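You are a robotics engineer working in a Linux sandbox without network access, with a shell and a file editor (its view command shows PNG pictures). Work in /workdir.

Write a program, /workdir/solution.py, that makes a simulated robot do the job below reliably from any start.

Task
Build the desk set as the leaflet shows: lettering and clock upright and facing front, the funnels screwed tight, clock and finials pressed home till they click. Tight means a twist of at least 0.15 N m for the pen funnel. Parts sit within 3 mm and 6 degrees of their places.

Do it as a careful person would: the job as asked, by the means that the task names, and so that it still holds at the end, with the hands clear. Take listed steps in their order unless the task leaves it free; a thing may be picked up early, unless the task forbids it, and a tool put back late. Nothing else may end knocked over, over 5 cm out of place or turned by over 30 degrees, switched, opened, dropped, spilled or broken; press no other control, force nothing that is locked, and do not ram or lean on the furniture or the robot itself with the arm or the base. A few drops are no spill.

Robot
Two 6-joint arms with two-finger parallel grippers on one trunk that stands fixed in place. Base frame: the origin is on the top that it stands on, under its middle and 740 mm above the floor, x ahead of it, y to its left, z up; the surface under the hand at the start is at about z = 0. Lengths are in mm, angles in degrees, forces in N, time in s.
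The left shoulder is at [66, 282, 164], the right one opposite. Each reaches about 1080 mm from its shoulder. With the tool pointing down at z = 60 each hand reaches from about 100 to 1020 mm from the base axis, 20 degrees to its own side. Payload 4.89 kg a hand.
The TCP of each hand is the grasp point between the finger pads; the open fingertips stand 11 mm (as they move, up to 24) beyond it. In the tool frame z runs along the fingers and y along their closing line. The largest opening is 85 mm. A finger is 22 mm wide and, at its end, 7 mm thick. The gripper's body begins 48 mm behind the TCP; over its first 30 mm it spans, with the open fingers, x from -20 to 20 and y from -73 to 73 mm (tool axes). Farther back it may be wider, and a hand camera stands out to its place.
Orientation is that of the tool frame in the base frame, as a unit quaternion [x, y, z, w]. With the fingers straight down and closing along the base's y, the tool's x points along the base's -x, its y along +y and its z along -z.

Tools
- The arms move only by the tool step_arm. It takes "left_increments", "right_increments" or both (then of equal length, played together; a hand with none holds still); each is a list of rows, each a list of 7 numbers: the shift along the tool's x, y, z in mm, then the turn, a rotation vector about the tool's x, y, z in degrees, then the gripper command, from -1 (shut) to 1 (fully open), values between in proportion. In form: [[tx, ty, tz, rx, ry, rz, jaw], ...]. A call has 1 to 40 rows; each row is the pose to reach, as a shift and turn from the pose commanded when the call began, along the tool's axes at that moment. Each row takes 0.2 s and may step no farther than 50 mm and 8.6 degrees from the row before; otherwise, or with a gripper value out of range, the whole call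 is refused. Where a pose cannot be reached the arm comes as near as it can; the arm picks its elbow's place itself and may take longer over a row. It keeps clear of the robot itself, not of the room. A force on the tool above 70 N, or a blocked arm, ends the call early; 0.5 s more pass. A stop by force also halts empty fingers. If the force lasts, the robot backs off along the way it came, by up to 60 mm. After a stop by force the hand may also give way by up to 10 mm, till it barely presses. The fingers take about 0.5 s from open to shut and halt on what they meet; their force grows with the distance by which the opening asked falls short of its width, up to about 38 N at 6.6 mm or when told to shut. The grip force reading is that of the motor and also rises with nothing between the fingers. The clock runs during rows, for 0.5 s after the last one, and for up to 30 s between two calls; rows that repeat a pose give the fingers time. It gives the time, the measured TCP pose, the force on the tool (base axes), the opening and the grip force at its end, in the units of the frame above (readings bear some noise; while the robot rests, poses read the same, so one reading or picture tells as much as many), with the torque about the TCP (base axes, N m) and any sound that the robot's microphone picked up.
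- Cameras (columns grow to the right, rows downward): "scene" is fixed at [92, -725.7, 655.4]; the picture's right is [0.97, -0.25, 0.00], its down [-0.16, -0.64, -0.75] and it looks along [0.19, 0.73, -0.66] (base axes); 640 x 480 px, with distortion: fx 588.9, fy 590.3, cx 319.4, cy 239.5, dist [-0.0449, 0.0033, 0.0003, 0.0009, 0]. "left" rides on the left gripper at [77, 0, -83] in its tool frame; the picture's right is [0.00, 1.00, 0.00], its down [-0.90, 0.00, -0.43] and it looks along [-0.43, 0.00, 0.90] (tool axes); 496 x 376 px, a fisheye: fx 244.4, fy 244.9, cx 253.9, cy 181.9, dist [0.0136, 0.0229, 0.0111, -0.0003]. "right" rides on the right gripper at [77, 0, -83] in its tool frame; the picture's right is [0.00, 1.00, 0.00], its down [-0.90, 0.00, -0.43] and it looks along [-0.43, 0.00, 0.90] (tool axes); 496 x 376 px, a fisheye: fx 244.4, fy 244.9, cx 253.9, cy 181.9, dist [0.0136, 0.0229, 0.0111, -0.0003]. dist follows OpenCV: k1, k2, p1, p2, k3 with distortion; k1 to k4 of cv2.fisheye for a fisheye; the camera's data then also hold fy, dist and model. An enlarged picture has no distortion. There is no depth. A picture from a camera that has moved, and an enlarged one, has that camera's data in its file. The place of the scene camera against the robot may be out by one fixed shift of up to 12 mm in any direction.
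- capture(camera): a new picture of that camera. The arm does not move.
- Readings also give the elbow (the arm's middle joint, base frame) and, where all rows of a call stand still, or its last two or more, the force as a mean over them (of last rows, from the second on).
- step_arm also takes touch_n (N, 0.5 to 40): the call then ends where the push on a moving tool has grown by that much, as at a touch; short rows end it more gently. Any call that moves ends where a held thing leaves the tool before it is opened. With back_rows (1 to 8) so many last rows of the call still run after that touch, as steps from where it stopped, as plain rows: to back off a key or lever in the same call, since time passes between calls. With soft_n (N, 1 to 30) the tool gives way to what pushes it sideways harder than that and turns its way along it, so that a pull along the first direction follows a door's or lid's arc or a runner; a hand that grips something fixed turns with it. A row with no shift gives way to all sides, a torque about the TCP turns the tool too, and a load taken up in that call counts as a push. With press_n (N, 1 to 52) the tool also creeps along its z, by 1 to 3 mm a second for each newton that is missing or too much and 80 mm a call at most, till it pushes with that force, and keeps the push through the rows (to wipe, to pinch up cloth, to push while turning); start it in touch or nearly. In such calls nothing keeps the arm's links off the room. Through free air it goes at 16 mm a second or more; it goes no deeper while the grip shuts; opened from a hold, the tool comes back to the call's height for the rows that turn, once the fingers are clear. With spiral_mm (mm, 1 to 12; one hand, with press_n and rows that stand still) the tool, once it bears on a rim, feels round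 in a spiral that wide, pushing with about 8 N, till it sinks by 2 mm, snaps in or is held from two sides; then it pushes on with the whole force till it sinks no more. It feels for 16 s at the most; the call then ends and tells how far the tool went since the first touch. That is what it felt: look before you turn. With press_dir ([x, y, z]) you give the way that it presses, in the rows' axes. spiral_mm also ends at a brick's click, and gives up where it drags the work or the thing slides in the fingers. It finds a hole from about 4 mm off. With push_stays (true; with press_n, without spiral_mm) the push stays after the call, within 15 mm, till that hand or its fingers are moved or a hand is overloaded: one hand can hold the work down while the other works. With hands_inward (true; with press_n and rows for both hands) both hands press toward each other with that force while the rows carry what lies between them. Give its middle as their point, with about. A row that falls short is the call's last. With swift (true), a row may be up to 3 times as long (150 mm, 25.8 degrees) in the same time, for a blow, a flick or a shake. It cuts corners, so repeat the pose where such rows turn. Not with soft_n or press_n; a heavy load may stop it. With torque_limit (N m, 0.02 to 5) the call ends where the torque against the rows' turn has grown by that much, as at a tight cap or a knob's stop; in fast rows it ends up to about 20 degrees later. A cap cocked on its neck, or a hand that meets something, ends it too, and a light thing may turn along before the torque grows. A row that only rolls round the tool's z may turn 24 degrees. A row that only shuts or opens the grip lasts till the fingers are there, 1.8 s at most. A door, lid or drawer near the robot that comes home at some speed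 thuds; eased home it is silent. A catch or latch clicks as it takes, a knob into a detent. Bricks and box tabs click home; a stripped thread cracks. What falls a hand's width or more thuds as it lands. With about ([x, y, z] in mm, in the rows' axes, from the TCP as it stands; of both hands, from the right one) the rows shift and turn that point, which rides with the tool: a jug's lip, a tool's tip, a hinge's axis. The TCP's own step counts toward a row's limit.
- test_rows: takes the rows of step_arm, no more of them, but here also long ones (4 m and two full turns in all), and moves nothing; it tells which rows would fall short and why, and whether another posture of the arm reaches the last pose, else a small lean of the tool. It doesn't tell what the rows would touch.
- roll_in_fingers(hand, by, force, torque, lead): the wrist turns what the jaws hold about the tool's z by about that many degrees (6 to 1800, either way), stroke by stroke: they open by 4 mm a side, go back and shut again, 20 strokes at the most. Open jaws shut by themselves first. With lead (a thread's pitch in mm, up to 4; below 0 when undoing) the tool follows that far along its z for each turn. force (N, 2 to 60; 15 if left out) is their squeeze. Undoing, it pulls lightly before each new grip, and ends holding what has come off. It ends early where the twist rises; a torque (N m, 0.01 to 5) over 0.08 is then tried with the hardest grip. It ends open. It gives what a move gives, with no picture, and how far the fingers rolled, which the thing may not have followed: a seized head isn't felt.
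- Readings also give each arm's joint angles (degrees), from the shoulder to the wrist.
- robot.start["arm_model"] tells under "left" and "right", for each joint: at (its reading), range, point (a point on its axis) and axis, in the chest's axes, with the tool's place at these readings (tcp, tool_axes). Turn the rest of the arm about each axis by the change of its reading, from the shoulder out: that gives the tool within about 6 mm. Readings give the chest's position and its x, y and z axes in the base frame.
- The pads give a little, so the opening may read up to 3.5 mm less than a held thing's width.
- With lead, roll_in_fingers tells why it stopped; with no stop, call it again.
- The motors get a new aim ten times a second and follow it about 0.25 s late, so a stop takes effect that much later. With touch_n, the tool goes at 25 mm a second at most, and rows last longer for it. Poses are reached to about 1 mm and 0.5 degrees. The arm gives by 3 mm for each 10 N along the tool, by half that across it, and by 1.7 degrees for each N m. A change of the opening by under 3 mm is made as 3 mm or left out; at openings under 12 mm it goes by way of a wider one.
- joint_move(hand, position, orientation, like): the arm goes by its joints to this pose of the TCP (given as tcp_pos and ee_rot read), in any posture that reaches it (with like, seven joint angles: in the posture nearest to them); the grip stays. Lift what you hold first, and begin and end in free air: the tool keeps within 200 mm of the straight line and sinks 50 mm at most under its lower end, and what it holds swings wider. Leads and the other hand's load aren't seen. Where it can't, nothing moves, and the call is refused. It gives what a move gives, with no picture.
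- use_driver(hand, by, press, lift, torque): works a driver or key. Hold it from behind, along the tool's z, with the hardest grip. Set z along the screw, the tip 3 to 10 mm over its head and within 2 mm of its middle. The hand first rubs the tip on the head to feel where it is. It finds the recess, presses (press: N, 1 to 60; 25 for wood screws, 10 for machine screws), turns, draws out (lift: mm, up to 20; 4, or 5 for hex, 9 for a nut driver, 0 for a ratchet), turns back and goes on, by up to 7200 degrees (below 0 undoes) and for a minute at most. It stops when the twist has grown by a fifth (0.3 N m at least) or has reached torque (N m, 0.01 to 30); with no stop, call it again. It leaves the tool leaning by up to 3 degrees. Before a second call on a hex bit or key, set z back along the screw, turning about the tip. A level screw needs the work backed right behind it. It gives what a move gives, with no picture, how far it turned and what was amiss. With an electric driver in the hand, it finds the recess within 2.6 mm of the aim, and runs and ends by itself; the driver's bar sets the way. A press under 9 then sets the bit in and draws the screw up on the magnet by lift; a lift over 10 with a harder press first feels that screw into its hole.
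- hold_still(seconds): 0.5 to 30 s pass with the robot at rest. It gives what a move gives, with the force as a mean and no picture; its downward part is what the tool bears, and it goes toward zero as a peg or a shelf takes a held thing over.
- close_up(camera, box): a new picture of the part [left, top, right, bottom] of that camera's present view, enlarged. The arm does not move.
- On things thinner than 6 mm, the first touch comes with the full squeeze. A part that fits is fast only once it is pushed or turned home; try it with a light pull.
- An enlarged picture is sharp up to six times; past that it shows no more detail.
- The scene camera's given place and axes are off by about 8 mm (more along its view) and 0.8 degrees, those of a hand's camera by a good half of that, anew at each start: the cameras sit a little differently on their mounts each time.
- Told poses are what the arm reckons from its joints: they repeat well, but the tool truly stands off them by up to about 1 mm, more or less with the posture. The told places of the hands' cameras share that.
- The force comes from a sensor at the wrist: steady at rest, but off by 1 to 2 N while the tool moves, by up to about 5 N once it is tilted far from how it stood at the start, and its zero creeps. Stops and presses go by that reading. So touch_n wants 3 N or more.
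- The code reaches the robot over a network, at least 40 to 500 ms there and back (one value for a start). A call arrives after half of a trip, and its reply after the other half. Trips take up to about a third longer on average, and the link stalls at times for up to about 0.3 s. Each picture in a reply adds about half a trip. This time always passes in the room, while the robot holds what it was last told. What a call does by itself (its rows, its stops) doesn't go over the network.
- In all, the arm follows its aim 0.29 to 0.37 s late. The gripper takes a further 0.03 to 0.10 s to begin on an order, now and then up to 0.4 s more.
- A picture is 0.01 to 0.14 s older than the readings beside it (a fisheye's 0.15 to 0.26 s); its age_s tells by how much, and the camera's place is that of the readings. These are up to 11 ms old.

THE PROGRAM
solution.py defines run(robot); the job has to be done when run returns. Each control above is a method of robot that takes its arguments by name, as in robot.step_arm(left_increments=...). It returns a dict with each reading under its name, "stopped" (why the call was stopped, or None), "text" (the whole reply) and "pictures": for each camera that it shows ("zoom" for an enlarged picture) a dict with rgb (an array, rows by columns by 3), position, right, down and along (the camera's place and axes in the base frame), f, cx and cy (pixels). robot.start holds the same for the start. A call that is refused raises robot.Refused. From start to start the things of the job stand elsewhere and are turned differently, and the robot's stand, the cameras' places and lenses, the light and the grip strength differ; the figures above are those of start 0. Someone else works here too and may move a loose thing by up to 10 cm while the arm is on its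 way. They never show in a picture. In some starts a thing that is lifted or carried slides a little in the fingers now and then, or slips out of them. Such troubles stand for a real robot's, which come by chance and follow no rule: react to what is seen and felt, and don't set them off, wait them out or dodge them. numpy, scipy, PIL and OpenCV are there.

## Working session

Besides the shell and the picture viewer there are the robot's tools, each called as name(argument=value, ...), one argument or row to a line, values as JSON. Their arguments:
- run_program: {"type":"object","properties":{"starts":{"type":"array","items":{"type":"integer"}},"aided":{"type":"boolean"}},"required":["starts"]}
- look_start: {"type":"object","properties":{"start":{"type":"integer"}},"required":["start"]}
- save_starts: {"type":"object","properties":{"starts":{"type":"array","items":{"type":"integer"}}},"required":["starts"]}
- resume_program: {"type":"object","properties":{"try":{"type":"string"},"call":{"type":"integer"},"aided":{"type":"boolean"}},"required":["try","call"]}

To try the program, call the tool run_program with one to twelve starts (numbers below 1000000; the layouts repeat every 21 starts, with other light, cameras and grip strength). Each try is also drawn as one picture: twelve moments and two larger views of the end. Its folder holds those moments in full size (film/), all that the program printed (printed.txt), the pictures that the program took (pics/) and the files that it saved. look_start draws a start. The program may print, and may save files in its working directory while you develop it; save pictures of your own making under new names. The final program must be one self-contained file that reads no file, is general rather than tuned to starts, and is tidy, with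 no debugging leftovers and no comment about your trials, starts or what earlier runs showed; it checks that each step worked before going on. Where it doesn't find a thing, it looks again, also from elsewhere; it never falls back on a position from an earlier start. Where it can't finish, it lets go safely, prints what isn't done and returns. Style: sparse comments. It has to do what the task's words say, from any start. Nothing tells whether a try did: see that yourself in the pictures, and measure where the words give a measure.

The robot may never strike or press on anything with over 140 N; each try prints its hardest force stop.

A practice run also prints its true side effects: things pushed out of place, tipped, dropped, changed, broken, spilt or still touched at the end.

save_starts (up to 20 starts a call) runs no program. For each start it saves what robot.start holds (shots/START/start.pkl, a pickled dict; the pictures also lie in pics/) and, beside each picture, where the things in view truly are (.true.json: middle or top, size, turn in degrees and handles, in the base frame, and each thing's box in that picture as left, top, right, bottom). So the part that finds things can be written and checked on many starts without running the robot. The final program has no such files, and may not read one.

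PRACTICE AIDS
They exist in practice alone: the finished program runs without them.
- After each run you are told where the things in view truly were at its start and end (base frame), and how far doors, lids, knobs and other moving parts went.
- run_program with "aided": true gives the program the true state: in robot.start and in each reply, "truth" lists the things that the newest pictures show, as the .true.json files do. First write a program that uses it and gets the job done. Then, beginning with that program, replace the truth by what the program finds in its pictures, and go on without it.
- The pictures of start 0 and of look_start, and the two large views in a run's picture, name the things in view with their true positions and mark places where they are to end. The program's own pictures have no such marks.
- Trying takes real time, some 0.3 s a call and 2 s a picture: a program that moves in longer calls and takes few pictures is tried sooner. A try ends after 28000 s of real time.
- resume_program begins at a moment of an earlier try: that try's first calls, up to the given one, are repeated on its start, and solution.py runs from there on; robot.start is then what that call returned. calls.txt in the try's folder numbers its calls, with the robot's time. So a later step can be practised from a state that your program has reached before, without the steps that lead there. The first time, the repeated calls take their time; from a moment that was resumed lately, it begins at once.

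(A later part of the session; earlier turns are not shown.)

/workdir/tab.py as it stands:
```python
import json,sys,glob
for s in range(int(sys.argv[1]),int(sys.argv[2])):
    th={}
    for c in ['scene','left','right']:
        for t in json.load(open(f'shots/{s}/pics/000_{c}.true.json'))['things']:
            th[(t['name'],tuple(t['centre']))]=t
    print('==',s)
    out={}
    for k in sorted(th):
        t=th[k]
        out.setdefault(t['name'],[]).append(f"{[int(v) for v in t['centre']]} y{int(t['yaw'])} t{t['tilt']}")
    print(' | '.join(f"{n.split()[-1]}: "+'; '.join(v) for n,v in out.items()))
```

```bash
cd /workdir; sed -n 401,800p dev/p7_work.py; cat dev/p8_dbg.py
```

```text
        raise Trouble(f'the {place.kind.name} does not go in')
    return tare


def together(cell, shifts):
    """Shifts both hands at once, slowly; returns whether both got there."""
    n, rows = int(max(map(np.linalg.norm, shifts.values())) / 0.6) + 1, {}
    for hand, v in shifts.items():
        rows.update(hand.rows([moved(hand.T, v * min(k / n, 1)) for k in range(1, n + 3)], hand.asked))
    reply = cell.robot.step_arm(**rows)
    return not any([hand.note(reply) for hand in shifts])


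def press_clock(cell, hand, place, goal, way):
    """The other hand backs the case while this one presses the clock till it clicks."""
    helper, known = cell.other(hand), len(hand.refused)

    def backs(pose):
        try:
            return cell.drive(helper, moved(pose, 3 * way + 30 * Z), 0) and not helper.move(moved(pose, 3 * way), step=6, touch_n=5) \
                and helper.reaches(moved(pose, -3 * way)) and hand.reaches(moved(goal, 5 * way))
        except Trouble:
            return False

    prop = next((pose for _, pose in props(cell, hand, place.hosts[0].thing, [goal])[0][:12] if backs(pose)), None)
    del hand.refused[known:]
    try:
        if prop is None:
            raise Trouble('the other hand does not get behind the clock case')
        tare = approach(hand, place, goal, way)
        hand.play(line(hand.T, moved(goal, -0.5 * way), 1.0), soft_n=1, touch_n=8)
        log('  entered', 'short %.2f' % short_of(hand, goal, way), -hand.read('force') @ way - tare)  # dbg
        if short_of(hand, goal, way) > 3.5:
            raise Trouble('the clock does not go in')
        helper.move(moved(prop, -3 * way), step=0.8, touch_n=4)
        strokes = 0
        while CLICK not in hand.sounds and strokes < 12 and -hand.read('force') @ way < tare + 36:
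            strokes += 1
            if not together(cell, {hand: 1.5 * way, helper: -1.2 * way}) or short_of(hand, goal, way) > 5:
                break
            log('  squeeze', 'short %.2f' % short_of(hand, goal, way), -hand.read('force') @ way - tare, helper.read('force') @ way, hand.sounds)  # dbg
        while (pushes := np.array([-hand.read('force') @ way - tare, helper.read('force') @ way])).min() > 4.5 and strokes:
            strokes -= 1
            together(cell, {hand: -0.3 * pushes.min() * way, helper: 0.3 * pushes.min() * way})
            log('  eased', 'short %.2f' % short_of(hand, goal, way), -hand.read('force') @ way - tare, helper.read('force') @ way)  # dbg
    finally:
        helper.play([moved(helper.T, 4 * way), moved(helper.T, 5 * way + 15 * Z), moved(helper.T, 5 * way + 45 * Z)])
    if CLICK not in hand.sounds:
        raise Trouble('the clock did not click')


def press_finial(hand, place, goal, way):
    tare = slide_in(hand, place, goal, way, 1.5)
    for newtons in (20, 30):
        if CLICK not in hand.sounds:
            why = push(hand, way, tare + newtons)
            log('  press', newtons, why, untwist(inv(goal) @ hand.T), hand.read('force'), hand.sounds)  # dbg
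    if CLICK not in hand.sounds:
        raise Trouble('the finial did not click')


def screw_funnel(hand, place, goal, way):
    slide_in(hand, place, goal, way, 5)
    grasp = hand.width

    def roll(by, **options):
        why = hand.note(hand.robot.roll_in_fingers(hand=hand.name, by=by, force=30, lead=np.sign(by) * PITCH, **options))
        log('  roll', why, untwist(inv(goal) @ hand.T), hand.width)  # dbg
        return why or ''

    why = next(filter(None, (roll(1800, torque=TIGHT) for _ in range(4))), '')
    if 'twist' not in why or short_of(hand, goal, way) > 3:
        any(roll(-1800) or hand.width < grasp + 2 for _ in range(3))
        hand.jaws(0)
        raise Trouble('the funnel did not come tight on its seat')


def gauge_sign(cell, hand, place):
    """Seen edge-on, the sign doesn't show how far it hangs out of the fingers, so it is set down on a pillar's pin."""
    load, level = hand.held, place.goal(cell.base)[:3, :3]
    under_pads = apply(inv(load.pose), (0, 0, 0)) * X
    goals = [frame(apply(host.thing.T, PILLAR.high * Z), level) @ frame(-under_pads) @ inv(load.pose) for host in place.hosts]
    goal = max(goals, key=lambda goal: cell.space(hand, as_it_is=True).slack(goal, 2))
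    if hand.move(moved(goal, 13 * Z), step=15):
        raise Trouble('the hand does not get over the pillar')
    hang = feel(hand, moved(goal, -16 * Z), 3.5, 0.8) - 16
    hand.move(moved(hand.T, 12 * Z))
    if hang < -15:
        raise Trouble('the sign does not meet the pin')
    ray = max(apply(load.pose, [(42.5, 0, 17), (-42.5, 0, 17)]), key=lambda end: end[0]) - hand.lens[:3, 3]
    load.pose = moved(load.pose, ray * (hang + 0.5) / ray[2])
    log('  gauge', hang)  # dbg


def slot_sign(cell, hand, place, views):
    """The slots have no lead-in, so the corner under the camera goes in first, then the other, each lined up by eye."""
    load, sign = hand.held, hand.held.thing
    near = int(np.sign(load.pose[0, 0]))
    area = np.vstack([extent(host.thing, 2) for host in place.hosts])

    def mouths(end):
        middle = place.goal(cell.base) @ shift(z=place.depth)
        return middle @ shift(apply(inv(middle) @ place.hosts[end > 0].thing.T, (5, 0, 52))[0] - end * 41)

    def aim(end, lean, reach, height, aside=0.0):
        near_corner = shift(near * reach, aside * (end == near), height) @ turn(Z, end * aside / 1.48 * (end != near))
        return mouths(end) @ near_corner @ turn(Y, near * lean) @ shift(-near * 42.5) @ inv(load.pose)

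    def corner(end):
        return apply(inv(mouths(end)) @ hand.T @ load.pose, (end * 42.5, 0, 0))

    def line_up(end, pose, aside):
        for _ in range(3):
            goal = aim(end, *pose, aside)
            hand.play([moved(goal, 3 * Z), moved(goal, 1.5 * Z), goal])
            view = snap(hand, np.vstack([area, extent(sign, 3, hand.T @ load.pose)]))
            if end == near:
                check_load(hand, view)
            refit_seat(cell, place, views + [view])
            keep(view, 'sign corner', cell.things)  # dbg
            log('  corner', end, aside, corner(end))  # dbg
            if abs(corner(end)[1] - aside) < 0.25 and corner(end)[2] < 4:
                break

    def dips(end):
        depth, hinge = corner(end)[2] + 3.5, hand.T @ load.pose @ shift(near * 42.5)
        goal = moved(hand.T, -depth * Z) if end == near else hinge @ turn(Y, -near * depth / 1.48) @ inv(hinge) @ hand.T
        why = hand.play(line(hand.T, goal, 0.5, 0.3), touch_n=3)
        log('  dip', why and why[:18], corner(end), hand.read('force'), hand.read('wrist_torque'))  # dbg
        return not why or corner(end)[2] < -1.8

    gauge_sign(cell, hand, place)
    hand.move(aim(near, 9.5, 41, 14), step=15)
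    for end, pose in (near, (9.5, 41, 2)), (-near, (5, 42.9, -5.4)):
        for aside in 0, 0.55, -0.55, 0, 1.1, -1.1, 1.6, -1.6:
            line_up(end, pose, aside)
            if dips(end):
                break
        else:
            raise Trouble('the sign does not find its slots')
        if end == near:
            hand.move(aim(end, 9.5, 41.3, -5.4))
    goal = aim(-near, 0, 42.8, -place.depth)
    hand.move(moved(goal, (place.depth - 11) * Z), step=2, touch_n=4)
    all(hand.play(line(hand.T, goal, 2.0), soft_n=1, touch_n=5) and short_of(hand, goal, -Z) > 3 for _ in range(3))
    log('  down', untwist(inv(goal) @ hand.T), hand.read('force'))  # dbg
    if short_of(hand, goal, -Z) > 12:
        raise Trouble('the sign does not go down')


def judge(cell, place, view):
    """What the view tells of the part in its place; where it shows the part, the part's pose is set."""
    thing, goal = place.thing, place.goal(cell.base)
    if thing.kind is SIGN and abs(unit(view.camera[:3, 3] - thing.middle) @ goal[:3, 1]) < 0.25:
        return UNCLEAR
    before, thing.T = thing.T, goal
    keep(view, f'{thing.kind.name} done', cell.things)  # dbg
    T, share = fit(thing, [view], (0.5, 0.5, 1.5, 1.5, 1.5, 2), cell.things, FINE)
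    pivot = frame(thing.pivot)
    for lean in (0, 8, -8) if thing.kind in (CASE, CASED_CLOCK) else (0,):
        thing.T = goal @ pivot @ turn(X, lean) @ inv(pivot)
        far, far_share = fit(thing, [view], (1, 1, 5, 4, 4, 2), cell.things, WIDE[2:] + FINE)
        if far_share > max(share + 0.15, 0.55):
            T, share = far, far_share
    thing.T, off = goal, untwist(inv(goal @ pivot) @ T @ pivot)
    colour = cover(view, thing, goal, backdrop(view, thing, cell.things))
    log('  verify', thing.kind.name, off, 'share %.2f' % share, 'cover', colour and round(colour, 2))  # dbg
    if share < 0.4:
        thing.T = before
        return GONE if colour is not None and colour < 0.2 else UNCLEAR
    thing.T = T
    degrees = {PEN: 8, CASED_CLOCK: 2.6}.get(thing.kind, 5)
    return HOME if np.linalg.norm(off[:3]) < 2.8 and np.linalg.norm(off[3:]) < degrees else ASKEW


def verify(cell, hand, place, view=None, free=True):
    """Looks at the part in its place, from more sides if need be; two looks must speak against it.

    A part that is gone is forgotten. One that sits askew counts as loose again if it is free to be lifted.
    """
    thing, looks = place.thing, [judge(cell, place, view)] if view else []
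    for turned in 90, 20, 160:
        if HOME in looks:
            break
        try:
            vantage(cell, hand, thing.middle, cell.base.T @ turn(Z, turned) @ DOWN, 110, 70)
        except Trouble:
            continue
        view = snap(hand, extent(thing, 30))
        refit_base(cell, [view])
        looks.append(judge(cell, place, view))
    against = [look for look in looks if look in (ASKEW, GONE)]
    verdict = HOME if HOME in looks else min(against) if len(against) > 1 else UNCLEAR
    thing.fitted = verdict != GONE and not (verdict == ASKEW and free)
    if not thing.fitted:
        place.thing = None
    elif verdict == ASKEW:
        print(f'The {thing.kind.name} looks askew, but can no longer be moved.')
    if verdict == GONE:
        cell.things.remove(thing)
    elif thing.fitted and verdict != HOME:
        thing.T = place.goal(cell.base)
    return verdict


def onlooker(cell):
    return min(cell.hands, key=lambda hand: (bool(hand.held), hand.arm.mirror[1] * cell.base.T[1, 3]))


def inspect(cell, steps):
    """Looks over the parts that were fitted; returns whether they all still are."""
    hand, fitted = onlooker(cell), [place for place in steps if place.thing]
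    if fitted:
        vantage(cell, hand, apply(cell.base.T, (0, 0, 50)), cell.base.T @ turn(Z, 90) @ DOWN, 90, 190)
        view = snap(hand, np.vstack([extent(place.thing, 15) for place in fitted]))
        refit_base(cell, [view])
    for place in fitted:
        if all(host.thing for host in place.hosts):
            verify(cell, hand, place, view, free=place.kind in (CASE, CASED_CLOCK, PEN))
        else:
            cell.things.remove(place.thing)
            place.thing = None
    return all(place.thing for place in fitted)


def find_seated(cell, place):
    """A part that is nowhere else to be seen may have slid into its place. If it has yet to be made fast, it stays loose."""
    thing = place.thing = Thing(place.kind, place.goal(cell.base), place.sunk, cell.base)
    cell.things.append(thing)
    if verify(cell, onlooker(cell), place, free=place.kind is not CLOCK) in (GONE, UNCLEAR):
        place.thing, cell.things = None, [t for t in cell.things if t is not thing]
        raise Lost(f'no {place.kind.name} is to be seen')
    if place.kind in (FINIAL, FUNNEL):
        place.thing, thing.fitted = None, False


def unite(cell, steps):
    """Once the clock has clicked in, it and its case are one part."""
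    case, clock = steps[0], steps.pop(1)
    cell.things.remove(clock.thing)
    case.kind = case.thing.kind = CASED_CLOCK
    verify(cell, onlooker(cell), case)


def fit_part(cell, move, thing, place):
    hand, kind = move.hand, thing.kind
    goal, way, views = bring(cell, move, thing, place)
    hand.sounds = ''
    try:
        if kind is SIGN:
            slot_sign(cell, hand, place, views)
        elif kind is CLOCK:
            press_clock(cell, hand, place, goal, way)
        else:
            {FINIAL: press_finial, FUNNEL: screw_funnel}.get(kind, slide_in)(hand, place, goal, way)
    except Trouble:
        if CLICK not in hand.sounds or kind not in (CLOCK, FINIAL):
            if hand.move(moved(hand.T, -way * (place.standoff - short_of(hand, goal, way))), step=5, touch_n=9):
                let_go(hand, move.grip.width + kind.release)
                raise Lost(f'the {kind.name} is stuck')
            raise
    let_go(hand, move.grip.width + kind.release, max(RETREAT, between_fingers(kind, move.grip) * (kind is PEN) + 8))
    thing.sunk, thing.seat, thing.fitted, place.thing = place.sunk, cell.base, True, thing
    verdict = verify(cell, hand, place, snap(hand, extent(thing, 10)), free=kind not in (CLOCK, FINIAL, FUNNEL))
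    if not thing.fitted:
        raise (Lost if verdict == GONE else Trouble)(f'the {kind.name} is not in its place')
    for hand in cell.hands:
        hand.refused.clear()


# ---------------------------------------------------------------- the job

CARRIES, TROUBLES = 80, 25
TROUBLES = 8  # dbg


def choose(cell, place):
    """Picks the handiest loose part for the place and looks at it; returns it, the move and the views."""
    (_, move), thing = min(((plan(cell, t, place), t) for t in cell.loose(place.kind)), key=lambda p: p[0][0])
    views = []
    for _ in range(2):
        hand = move.hand if move else cell.hands[int(thing.middle[1] < 0)]
        if views and views[0].hand is hand:
            break
        views = examine(cell, hand, thing, thing.T @ move.grip.tool if move else DOWN)
        cost, move = plan(cell, thing, place, prefer=hand)
    while not move and cell.daring < 18:
        cell.daring += 6
        cost, move = plan(cell, thing, place)
    if not move:
        cell.daring = 0
        raise Lost(f'there is no way to take the {thing.kind.name}')
    log(place.kind.name, move.hand.name, 'cost %.0f' % cost, 'tilt %.0f' % angle_between(-move.grip.tool[:3, 2], Z), 'to', 'place' if move.rest is None else move.rest[:3, 3])  # dbg
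    return thing, move, views


def put_aside(cell, hand):
    """Lowers whatever the hand holds to a bare spot on the table and lets go."""
    thing = hand.held.thing
    for spot in free_spots(cell, thing):
        R = frame(R=hand.T[:3, :3])
        low = moved(R, spot - Z * min(apply(R @ hand.held.pose, thing.kind.points)[:, 2].min(), -30))
        try:
            cell.travel(hand, moved(low, 50 * Z))
        except Trouble:
            continue
        hand.move(moved(low, -30 * Z), step=4, touch_n=4)
        let_go(hand, hand.width + 16, 50)
        break


def carry(cell, place):
    """One carry of a part, to its place or to where it can be taken better."""
    hand = next((hand for hand in cell.hands if hand.held), None)
    if hand:
        thing = hand.held.thing
        thing.T = hand.T @ hand.held.pose
        move = None if hand.held.unsure or thing.kind is not place.kind else plan(cell, thing, place)[1]
        if not move:
            put_aside(cell, hand)
            raise Lost(f'the {thing.kind.name} had to be put down')
    else:
        thing, move, views = choose(cell, place)
        take(cell, move, thing, views)
    mark(cell, STEPS, 'held ' + thing.kind.name)  # dbg
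    if STOP == thing.kind.name: raise SystemExit  # dbg
    if move.rest is None:
        move.hand.held.attempts += 1
        fit_part(cell, move, thing, place)
        cell.tried.clear()
    else:
        lay_down(cell, move, thing)
        del cell.tried[len(cell.tried) - (hand is None):]
    cell.daring = 0


def dropped(cell):
    """Forgets loads that are gone; returns whether there was one."""
    gone = False
    for hand in cell.hands:
        load, hand.held = hand.held, None
        if load and hand.jaws(0) < EMPTY:
            load.thing.holder, gone = None, True
        else:
            hand.held = load
    return gone


def build(cell, steps):
    """Works through the steps, looking round afresh whenever something is amiss; returns whether all is done."""
    unsure, troubles = True, 0
    if RESUME: unsure = False  # dbg
    for _ in range(CARRIES):
        try:
            if unsure:
                survey(cell, steps)
                if make_room(cell):
                    continue
            unsure = False
            if steps[1].kind is CLOCK and steps[1].thing:
                unite(cell, steps)
                unsure = not steps[0].thing
                continue
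            place = next((place for place in steps if not place.thing), None)
            if SKIP: place = next((place for place in steps if not place.thing and place.kind.name not in SKIP), None) or exit()  # dbg
            if not place:
                if inspect(cell, steps):
                    return True
                raise Lost('a part is no longer in its place')
            mark(cell, steps, place.kind.name)  # dbg
            (carry if cell.loose(place.kind) else find_seated)(cell, place)
        except Trouble as trouble:
            print(f'Trying again: {trouble}.')
            troubles += 1
            unsure = dropped(cell) or unsure or isinstance(trouble, Lost)
            if troubles > TROUBLES:
                break
    return False


def run(robot):
    robot = Counted(robot)  # dbg
    cell, steps = Cell(robot), places()
    globals()["STEPS"] = steps  # dbg
    if RESUME: more = restore(cell, steps)  # dbg
    if RESUME and 'experiment' in globals(): return experiment(cell, steps, more)  # dbg
    for hand in cell.hands:
        if RESUME: break  # dbg
        hand.move(moved(hand.T, Z * max(0, 340 - hand.T[2, 3])))
    done = build(cell, steps)
    for hand in cell.hands:
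        try:
            if hand.held:
                put_aside(cell, hand)
            if hand.T[2, 3] < 260:
                any(cell.drive(hand, hand.arm.pose(q)) for q in PARKS)
        except Trouble as trouble:
            print(f'The {hand.name} hand could not withdraw: {trouble}.')
    left = [place.kind.name for place in steps if not place.thing] or ['the last check']
    print('The desk set is built.' if done else f'Not done: {", ".join(left)}.')
_run = run  # dbg
def run(robot):  # dbg
    try: _run(robot)  # dbg
    except SystemExit: pass  # dbg
    finally: pickle.dump(SAVED, open('x.pkl', 'wb')); open('log.txt', 'w').write(LOG.getvalue())  # dbg
```

```bash
cd /workdir; ls runs | tail -12; grep -v -E "reply (stops so far|hardest press)" runs/039_start7/log.txt | cut -c1-200 | awk '/Trying again/{c++} {print}' | sed -n '/finial/,$p' | head -150
```

```text
036_start15
037_start15
038_start13
038_start15
038_start16
038_start24
039_start12
039_start15
039_start37
039_start6
039_start7
039_start9
 642 ckpt 283 finial
 663   examined finial left [1.0, 0.99, 0.99, 0.99] [ 1.31 -0.34  0.16]
 663   at [ 225.76 -362.2    19.71] axis [-0.28  0.96 -0.05] yaw 106.4 share 1.00 True
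 663 finial left cost 33 tilt 55 to [ 364. -160.    0.]
 670   pre-grasp [-0.38 -0.01  0.03 -0.01  0.01 -0.  ] share 1.00
 675   feel None left 0.18 off [-0.95 -0.1  -0.22  0.13  0.04 -0.13] F [1.6 4.1 1.3] snap
 676   width 15.1 32.0 F [1.4 4.2 1.5]
 679 ckpt 296 held finial
 686   load [-0.49  0.5  -0.15  0.   -0.01 -0.02] shares [0.75 0.66] 15.1
 691   feel None left 1.45 off [ 1.74  0.08 -0.17 -0.13  0.14 -0.22] F [1.8 2.8 3.6] snap
 695 ckpt 303 finial
 709   examined finial right [0.99] [-0.1   1.08  0.63]
 709   at [ 363.41 -159.73   12.69] axis [ 0. -0.  1.] yaw 63.0 share 1.00 True
 709 finial right cost 4 tilt 0 to place
 714   pre-grasp [ 0.03 -0.04  0.19  0.05 -0.08 -0.2 ] share 1.00
 720   feel None left 0.83 off [-0.29 -0.33 -0.83 -0.13 -0.   -0.05] F [0.  0.3 0.7] 
 722   width 15.7 31.5 F [0.2 0.2 0.7]
 724 ckpt 315 held finial
 727   base [-0.13 -0.41  0.16  0.    0.    0.08] share 0.85
 727   host [-0.01 -0.01  0.06  0.63 -0.38  0.4 ] share 0.93
 730   load [-0.09  0.15 -0.15 -0.01  0.01  0.  ] shares [0.64 0.55] 15.7
 730   base [ 0.01 -0.05  0.3   0.01  0.   -0.03] share 0.64
 730   host [-0.05 -0.    0.02  0.21 -0.48  0.01] share 0.89
 732   above [ 0.11  0.3   0.07 -0.17 -0.01  0.19]
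 734   above [-0.18  0.22  0.37 -0.17 -0.01 -0.38]
 737   slid None False short 1.23 [ 0.29  0.76 -1.23  0.15  0.03 -0.29] F [ 1.  -0.8  8.9] 
 739     reply heard snap
 739   press 20 None [-0.05  0.87  3.07  0.06  0.1  -0.29] [ 0.3 -1.3 20.2] snap
 744   verify finial [0.18 0.14 1.18 0.68 0.3  0.11] share 1.00 cover 0.72
 744 ckpt 327 finial
 762   examined finial left [0.99] [0.65 0.58 1.47]
 762   at [ 230.96 -290.25   24.54] axis [0. 0. 1.] yaw 19.0 share 0.99 True
 762 finial left cost 6 tilt 0 to place
 778   pre-grasp [-0.15 -0.23  0.1   0.01 -0.01  0.49] share 0.99
 783   feel None left 0.27 off [ 0.16  0.13 -0.27  0.26 -0.18  0.26] F [-0.1  0.3  1.1] snap
 785   width 15.7 32.3 F [-0.2  0.5  0.5]
 788   not taken stopped in row 9 (left hand): the held thing left the tool; the commanded pose is now the measured one 0.0
 791 Trying again: the finial did not come with the fingers.
 791 ckpt 344 finial
 810   examined finial left [0.0, 0.96, 0.95, 0.96] [ 3.22 20.79 -5.84]
 810   at [ 233.86 -269.97   19.48] axis [ 0.78  0.63 -0.05] yaw 39.0 share 0.96 True
 810 finial left cost 32 tilt 35 to [ 364. -160.    0.]
 819   pre-grasp [-0.43 -0.24  0.37  0.16  0.   -0.01] share 0.99
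 824   feel None left -0.09 off [-0.22 -0.62  0.08 -0.33 -0.33  0.37] F [1.2 2.  1.1] snap
 826   width 14.8 31.7 F [1.3 1.6 1.1]
 829 ckpt 357 held finial
 840   load [ 1.21  0.52  0.36  0.05 -0.01 -0.02] shares [0.73 0.65] 14.8
 844   feel None left 1.23 off [-1.44  0.7  -0.55  0.   -0.11 -0.07] F [-0.2  2.3  3.4] snap
 848 ckpt 364 finial
 860   examined finial left [0.99] [-1.    0.89 -0.06]
 860   at [ 363.15 -160.25   12.39] axis [ 0. -0.  1.] yaw 57.3 share 0.99 True
 860 finial left cost 5 tilt 0 to place
 878   pre-grasp [ 0.3   0.11  0.28  0.01 -0.04  0.05] share 0.99
 883   feel None left 0.34 off [-0.13 -0.33 -0.34 -0.31 -0.23 -0.05] F [-0.3  0.8  1.1] snap
 885   width 15.7 31.8 F [-0.3  0.8  1.1]
 888 ckpt 378 held finial
 891   base [ 0.53  0.77 -0.12  0.    0.    0.14] share 0.71
 891   host [-0.   -0.01  0.08  0.5  -0.76  0.72] share 0.86
 893   load [ 0.3   0.36  0.17  0.03 -0.02  0.  ] shares [0.73 0.73] 15.7
 893   base [ 0.23 -0.44 -0.34  0.01  0.   -0.1 ] share 0.94
 893   host [ 0.05  0.02  0.19  0.17 -0.44  0.69] share 0.87
 896   above [ 0.33 -0.32  0.1   0.02 -0.26  0.  ]
 898   above [-0.28  0.03 -0.3   0.25  0.16  0.  ]
 900   slid None False short 0.90 [ 0.    0.33 -0.9   0.14  0.18  0.  ] F [-0.9  1.1  8.4] 
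 903     reply heard snap
 903   press 20 None [0.36 0.94 3.   0.01 0.58 0.  ] [-0.2  2.  20.2] snap
 908   verify finial [ 0.25 -0.05  0.35  0.21 -0.23 -0.4 ] share 0.96 cover 0.82
 908 ckpt 390 rosette
 932   examined rosette left [1.0] [ 0.65 -0.61  0.  ]
 932   at [115.02 -99.57   4.7 ] axis [-0.  0.  1.] yaw 3.3 share 1.00 True
 932 rosette left cost 4 tilt 0 to place
 937   pre-grasp [ 0.05  0.08  0.2  -0.01 -0.01 -0.52] share 1.00
 942   feel None left 0.25 off [ 0.3  -0.53 -0.29  0.26 -0.24  0.06] F [-0.3  0.9  0.7] snap
 944   width 31.3 32.2 F [-0.2  1.   0.9]
 946 ckpt 404 held rosette
 949   base [ 0.15  1.12 -0.6  -0.01 -0.03  0.49] share 0.99
 952   load [ 0.82  0.58  0.37 -0.01  0.    0.  ] shares [0.79 0.72] 31.3
 952   base [-0.94 -0.17 -0.37 -0.01 -0.01 -0.13] share 0.99
 955   above [-0.08  0.45 -0.61  0.15  0.08 -0.11]
 956   above [-0.16 -0.45  0.49  0.23  0.   -0.11]
 960   slid None False short 1.61 [ 1.02  0.36 -1.61  0.23  0.   -0.11] F [-0.3  1.1  0.6] 
 962   slid None False short 0.81 [ 1.02  0.56 -0.81  0.15  0.08 -0.11] F [-1.7  2.7  9.3] 
 966   verify rosette [ 0.12  0.18  0.52  0.33 -0.23  0.3 ] share 0.98 cover 0.76
 966 ckpt 416 rosette
 991   examined rosette left [0.95] [ 1.17 -1.29  0.22]
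 991   at [ 152.98 -366.63    4.75] axis [0. 0. 1.] yaw -6.6 share 0.95 True
 991 rosette left cost 47 tilt 42 to [ 494. -368.    0.]
 997   pre-grasp [ 0.09  0.09 -0.07 -0.24  0.28  0.2 ] share 0.95
 997     balks left [60.7, 47.0, 81.2, 132.1, 47.8, -84.3] row 4, 5, 6 (row 4: the arm would meet the robot's body; short by 7.0 mm and 0.0 degrees; 
 997 Trying again: the left arm can't take the rosette that way.
 997 ckpt 426 rosette
1032   examined rosette left [0.95] [-0.1  -0.07  1.2 ]
1032   at [ 152.78 -366.76    4.85] axis [0. 0. 1.] yaw -6.6 share 0.95 True
1032 rosette left cost 52 tilt 30 to [ 494. -368.    0.]
1036   pre-grasp [ 0.25  0.14 -0.26  0.    0.02  0.34] share 1.00
1036     balks left [63.9, 46.0, 78.0, 128.2, 60.3, -81.4] row 2, 3, 4 (row 2: the arm would meet the robot's body; short by 11.0 mm and 0.0 degrees;
1036 Trying again: the left arm can't take the rosette that way.
1036 ckpt 437 rosette
1054   examined rosette left [0.38, 0.38, 0.38] [0.38 0.11 2.42]
1054 Trying again: the rosette is not where it was.
1092   base [-0.61  1.37 -0.11  0.    0.   -0.22] share 0.65
1092   verify cased clock [ 0.26 -0.66 -0.99 -0.01  0.23  0.7 ] share 0.82 cover 0.77
1092   verify pillar [-0.4  -0.58 -0.46  0.77  0.09  0.67] share 0.42 cover None
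1092   verify pillar [-0.4   0.62 -0.27 -0.66 -0.12 -0.42] share 0.25 cover None
1096   base [ 0.34  0.01 -0.18 -0.01  0.01  0.08] share 0.84
1096   verify pillar [-0.19  0.06 -0.1  -0.07 -0.14  0.2 ] share 0.50 cover 0.35
1098   base [ 0.05 -0.13 -0.14 -0.01  0.   -0.01] share 0.94
1098   verify sign [-0.06  0.71 -0.95  0.47  0.03 -0.74] share 0.76 cover 0.41
1098   verify finial [-0.3   0.07  0.8  -1.06  0.38  0.06] share 1.00 cover 0.81
1098   verify finial [-0.2   0.69 -0.95 -0.33  0.06  0.04] share 1.00 cover 0.88
1098   verify rosette [-1.22 -0.66  0.81 -1.42  0.16 -0.24] share 0.78 cover 0.55
1098 found [('base', 228, -89, 19), ('rack', 195, 166, 18), ('pen', 254, 217, 81), ('pen', 277, 169, 81), ('board', 301, -313, 6), ("neighbour's work", 268, -520, 18), ("neighbour's work", 272, 652, 1
1098 ckpt 474 rosette
1136   examined rosette left [0.38, 0.38, 0.38] [ 1.04 -1.17  1.7 ]
1136 Trying again: the rosette is not where it was.
1174   base [-0.29  2.02  0.03  0.01  0.   -0.17] share 0.74
1174   verify cased clock [ 0.19 -0.78 -1.22  0.17  0.19  0.6 ] share 0.79 cover 0.74
1174   verify pillar [-0.47 -0.71 -0.24  0.72 -0.56  0.47] share 0.33 cover None
1177   base [-0.21 -1.05 -0.31 -0.01 -0.    0.05] share 0.68
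1177   verify pillar [-0.25 -0.06  0.04 -0.44  0.55 -0.43] share 0.48 cover 0.34
1177   verify pillar [-0.24  0.31 -0.26 -0.91 -0.35 -0.38] share 0.25 cover None
1180   base [ 0.42  0.29 -0.06 -0.01  0.01  0.02] share 0.85
1180   verify pillar [-0.21  0.07  0.02  0.01  0.03  0.36] share 0.46 cover 0.34
1182   base [-0.07  0.28  0.04 -0.02  0.    0.01] share 0.97
1182   verify sign [-0.25  0.39 -1.91 -0.07  0.06  0.22] share 0.78 cover 0.39
1182   verify finial [-0.95 -1.35 -0.65 -1.46  0.87 -0.02] share 0.93 cover 0.7
1182   verify finial [-0.29  0.86 -0.94 -0.4   0.1  -0.12] share 1.00 cover 0.85
1182   verify rosette [-1.04 -0.57  0.67 -1.29  0.11 -0.19] share 0.78 cover 0.59
1182 found [('base', 228, -89, 19), ('rack', 195, 166, 18), ('pen', 254, 217, 81), ('pen', 277, 169, 81), ('board', 301, -313, 6), ("neighbour's work", 268, -520, 18), ("neighbour's work", 272, 652, 1
1182 ckpt 514 rosette
1220   examined rosette left [0.38, 0.38, 0.38] [ 1.23 -1.32  1.54]
1220 Trying again: the rosette is not where it was.
1257   base [-0.28  2.04 -0.02  0.    0.   -0.15] share 0.73
1257   verify cased clock [ 0.2  -0.77 -1.19  0.12  0.2   0.62] share 0.81 cover 0.75
1257   verify pillar [ 0.17 -0.93 -4.83 10.22  8.52 -1.27] share 0.74 cover None
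1261   base [ 0.22 -0.86 -0.18 -0.01 -0.01  0.15] share 0.72
1261   verify pillar [-0.18 -0.02  0.01 -0.46  0.11 -0.31] share 0.46 cover 0.37
1261   verify pillar [-0.28  0.28 -0.32 -0.55 -0.47  0.04] share 0.25 cover None
1264   base [-0.05  0.62 -0.16 -0.01  0.01 -0.11] share 0.91
1264   verify pillar [-0.16  0.05 -0.01 -0.25 -0.1   0.3 ] share 0.46 cover 0.33
1266   base [-0.1  -0.11 -0.07 -0.01  0.    0.08] share 0.95
1266   verify sign [-0.06  0.45 -1.77  0.26  0.03  0.3 ] share 0.75 cover 0.41
1266   verify finial [-0.7  -1.27 -1.05 -1.18  0.79  0.17] share 0.92 cover 0.78
1266   verify finial [-0.33  0.76 -0.86 -0.35 -0.03  0.03] share 1.00 cover 0.86
1266   verify rosette [-1.04 -0.5   0.59 -1.61 -0.05 -0.35] share 0.78 cover 0.6
1266 found [('base', 228, -89, 19), ('rack', 194, 166, 18), ('pen', 254, 217, 81), ('pen', 277, 169, 81), ('board', 301, -313, 6), ("neighbour's work", 268, -524, 18), ("neighbour's work", 272, 652, 1
1266 ckpt 554 rosette
1302   examined rosette left [0.38, 0.38, 0.38] [ 1.64 -1.68  1.76]
1302 Trying again: the rosette is not where it was.
1308 Not done: rosette, funnel, funnel, pen, pen.
```

```bash
cd /workdir; cat /tmp/t6.py; echo ------; cat /tmp/t8.py; echo -----; cat dev/show.py dev/load.py dev/ck.py
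```

```text
from show import *
import os
for r in sorted(glob.glob('runs/02[7-9]*')+glob.glob('runs/03[1-8]*')):
    if not os.path.exists(r+'/x.pkl'): continue
    D=pickle.load(open(r+'/x.pkl','rb')); ks=[k for k in D if 'sign near' in k or 'sign corner' in k][:2]
    for k in ks:
        v=unpack(D[k],{}); t=[t for t in things_of(v) if t.kind is SIGN][0]
        pose=inv(v.tool)@t.T; g=min(SIGN.grips,key=lambda g:np.abs(untwist(pose@g.tool)).sum())
        o=[]
        for masked in (0,1):
            t.T=v.tool@squared(pose,g)
            t.holder=types.SimpleNamespace(held=types.SimpleNamespace(point=g.point,pose=inv(v.tool)@t.T))
            if not masked: v.hand.held=t.holder.held; t.holder=v.hand
            T,sh=fit(t,[v],(0.8,0.4,0.003,0.05,0.1,2),(),FINE,v.tool[:3,:3])
            e=untwist(inv(v.tool)@T@g.tool); corner=apply(inv(v.tool)@T,[(42.5,0,0),(-42.5,0,0)]); corner=corner[np.argmax(corner[:,0])]
            o.append('y %5.2f yaw %5.2f cy %5.2f sh %.2f'%(e[1],e[5],corner[1],sh))
        print(r[5:],k[:11],' | '.join(o))
------
import glob,re,os
for d in sorted(glob.glob('runs/02[6-9]*')+glob.glob('runs/03*')):
    f=d+'/log.txt' if os.path.exists(d+'/log.txt') else d+'/printed.txt'
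    L=open(f).read().split('\n'); last=''
    for i,l in enumerate(L):
        if ' cost ' in l: last=l[5:60]
        m=re.search(r' load \[([^\]]*)\]',l)
        if m:
            v=[float(x) for x in m[1].split()]
            if (v[0]**2+v[2]**2)**.5>2.2 or abs(v[4])>2.5: print(d[5:],l[:105].replace('  ',' '),'|',last[:34],'|',L[i+1][19:50] if 'Trying' in L[i+1] else '')
        if 'slipped' in l: print(d[5:],l,'|',last[:34])
-----
from load import *
KINDS={k.name:k for k in vars(S).values() if isinstance(k,Kind)}
def things_of(v):
    out=[]
    for n,T,sunk,held in v.extra['things']:
        t=Thing(KINDS[n],T,sunk); t.isheld=held; t.oriented=True; out.append(t)
    return out
def pic(v,lines=True):
    im=np.ascontiguousarray(np.uint8(np.clip(v.balanced*170,0,255)))
    if lines:
        ts=[t for t in things_of(v) if t.kind not in (RACK,BOARD,NEXT_DOOR,LEAFLET) and v.shows(t.middle,-100)]
        for t in ts:
            for piece,P,at,n,_ in outline(v,v.camera,t.T,t,(np.zeros(im.shape[:2],np.uint8),)*2):
                for a in at[::2]: cv2.circle(im,np.int32(a*8).tolist(),5,(0,255,255),-1,cv2.LINE_AA,3)
    return im
if __name__=='__main__':
    V,H=load(sys.argv[1] if sys.argv[1].endswith('pkl') else glob.glob(f'/workdir/runs/{sys.argv[1]}*')[0]+'/x.pkl')
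    if len(sys.argv)<3: print(list(V)); sys.exit()
    ks=list(V); sel=[]
    for a in sys.argv[2].split(','):
        if '-' in a: x,y=a.split('-'); sel+=ks[int(x):int(y)+1]
        else: sel.append(ks[int(a)])
    lines=not(len(sys.argv)>3 and sys.argv[3]=='raw')
    mont([pic(V[k],lines) for k in sel],'/tmp/o.png',cols=min(len(sel),3 if len(sel)<10 else 4),names=sel)
import sys,pickle,types,glob,time,json; sys.path[:0]=['/workdir','/workdir/dev']
import numpy as np
import solution as S
from solution import *
from mont import mont
np.set_printoptions(precision=2,suppress=True,linewidth=200)
def unpack(d,hands):
    if 'png' in d: d['rgb']=cv2.imdecode(d.pop('png'),1)
    v=View.__new__(View); v.__dict__.update({k:d[k] for k in('rgb','f','centre','tool','width')}); v.masks={}; v.extra=d
    if d['name'] not in hands: hands[d['name']]=types.SimpleNamespace(name=d['name'],white=d.get('white'))
    hands[d['name']].lens=d['lens'].copy()
    v.hand=hands[d['name']]; return v
def load(path):
    D=pickle.load(open(path,'rb')); hands={}
    V={k:unpack(d,hands) for k,d in D.items() if isinstance(d,dict) and 'tool' in d}
    for h in hands.values():
        if h.white is None or np.all(h.white==150): h.white=table_colour([v for k,v in V.items() if k[0]=='s' and v.hand is h])
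    return V,hands
PAL=np.array([[200,200,200],[255,200,0],[150,80,30],[255,0,0],[0,160,0],[0,0,0],[255,255,255],[80,80,255]],np.uint8)
def labels(v):
    m=np.array([np.full(v.rgb.shape[:2],127)]+[v.mask(c) for c in range(1,8)]); return PAL[m.argmax(0)]
RUNS={3:'012_start3',13:'012_start13',8:'013_start8',5:'013_start5',12:'013_start12',7:'013_start7',17:'014_start17',16:'014_start16'}
def truth(s):
    th={}
    for c in ['scene','left','right']:
        for t in json.load(open(f'/workdir/shots/{s%21}/pics/000_{c}.true.json'))['things']: th[(t['name'],tuple(t['centre']))]=t
    return list(th.values())
def overlay(v,things,im=None,edges=False,others=()):
    im=np.ascontiguousarray(np.uint8(np.clip(v.balanced*170,0,255))) if im is None else im
    for t in things:
        for piece,P,at,n,_ in outline(v,v.camera,t.pose_in(v),t,backdrop(v,t,others)):
            for a in at: cv2.circle(im,np.int32(a*8).tolist(),7,(0,255,255),-1,cv2.LINE_AA,3)
    return im
from why import *
import pickle,glob
def cell_at(run,call):
    d=pickle.load(open(sorted(glob.glob(f'/workdir/runs/{run}*'),key=len)[0]+'/x.pkl','rb'))
    k=[k for k in d if k.startswith(f'ckpt {call} ')][0]
    S.RESUME=d[k]
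    from fake import Fake
    c=Cell(Fake(0,S)); steps=places(); S.restore(c,steps); S.RESUME=None
    return c,steps
```

```bash
cd /workdir; ./py dev/show.py 039_start7 | tr ',' '\n' | grep -n -i rosette | head -40 | tr '\n' ' '; python3 tab.py 7 8 2>/dev/null | head -40
```

```text
102: '101 rosette' 103: '102 rosette' 104: '103 rosette pre' 105: '104 rosette seat' 106: '105 rosette near' 107: '106 rosette done' 108: '107 rosette' 109: '108 rosette' 110: '109 rosette pre' 111: '110 rosette' 112: '111 rosette' 113: '112 rosette pre' 114: '113 rosette' 115: '114 rosette' 141: '140 rosette done' 142: '141 rosette' 143: '142 rosette' 170: '169 rosette done' 171: '170 rosette' 172: '171 rosette' 199: '198 rosette done' 200: '199 rosette' 201: '200 rosette'] == 7
finial: [226, -363, 19] y-172 t93; [231, -291, 25] y-87 t0 | rosette: [115, -100, 5] y110 t0; [153, -367, 5] y-88 t0 | case: [385, -118, 11] y26 t0 | insert: [370, 26, 9] y120 t0 | pen: [255, 218, 81] y-68 t2; [277, 168, 81] y-68 t2 | sign: [195, 166, 41] y-68 t0 | base: [227, -90, 20] y-90 t0 | barrel: [349, -519, 49] y-90 t0 | funnel: [370, -282, 42] y-87 t0; [374, -338, 42] y-87 t0 | refill: [350, -572, 55] y-90 t1 | pillar: [115, 164, 51] y-68 t0; [136, 112, 51] y-158 t0
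```

```bash
cd /workdir; ./py dev/show.py 039_start7 110-114,141
```

```text
(no output)
```

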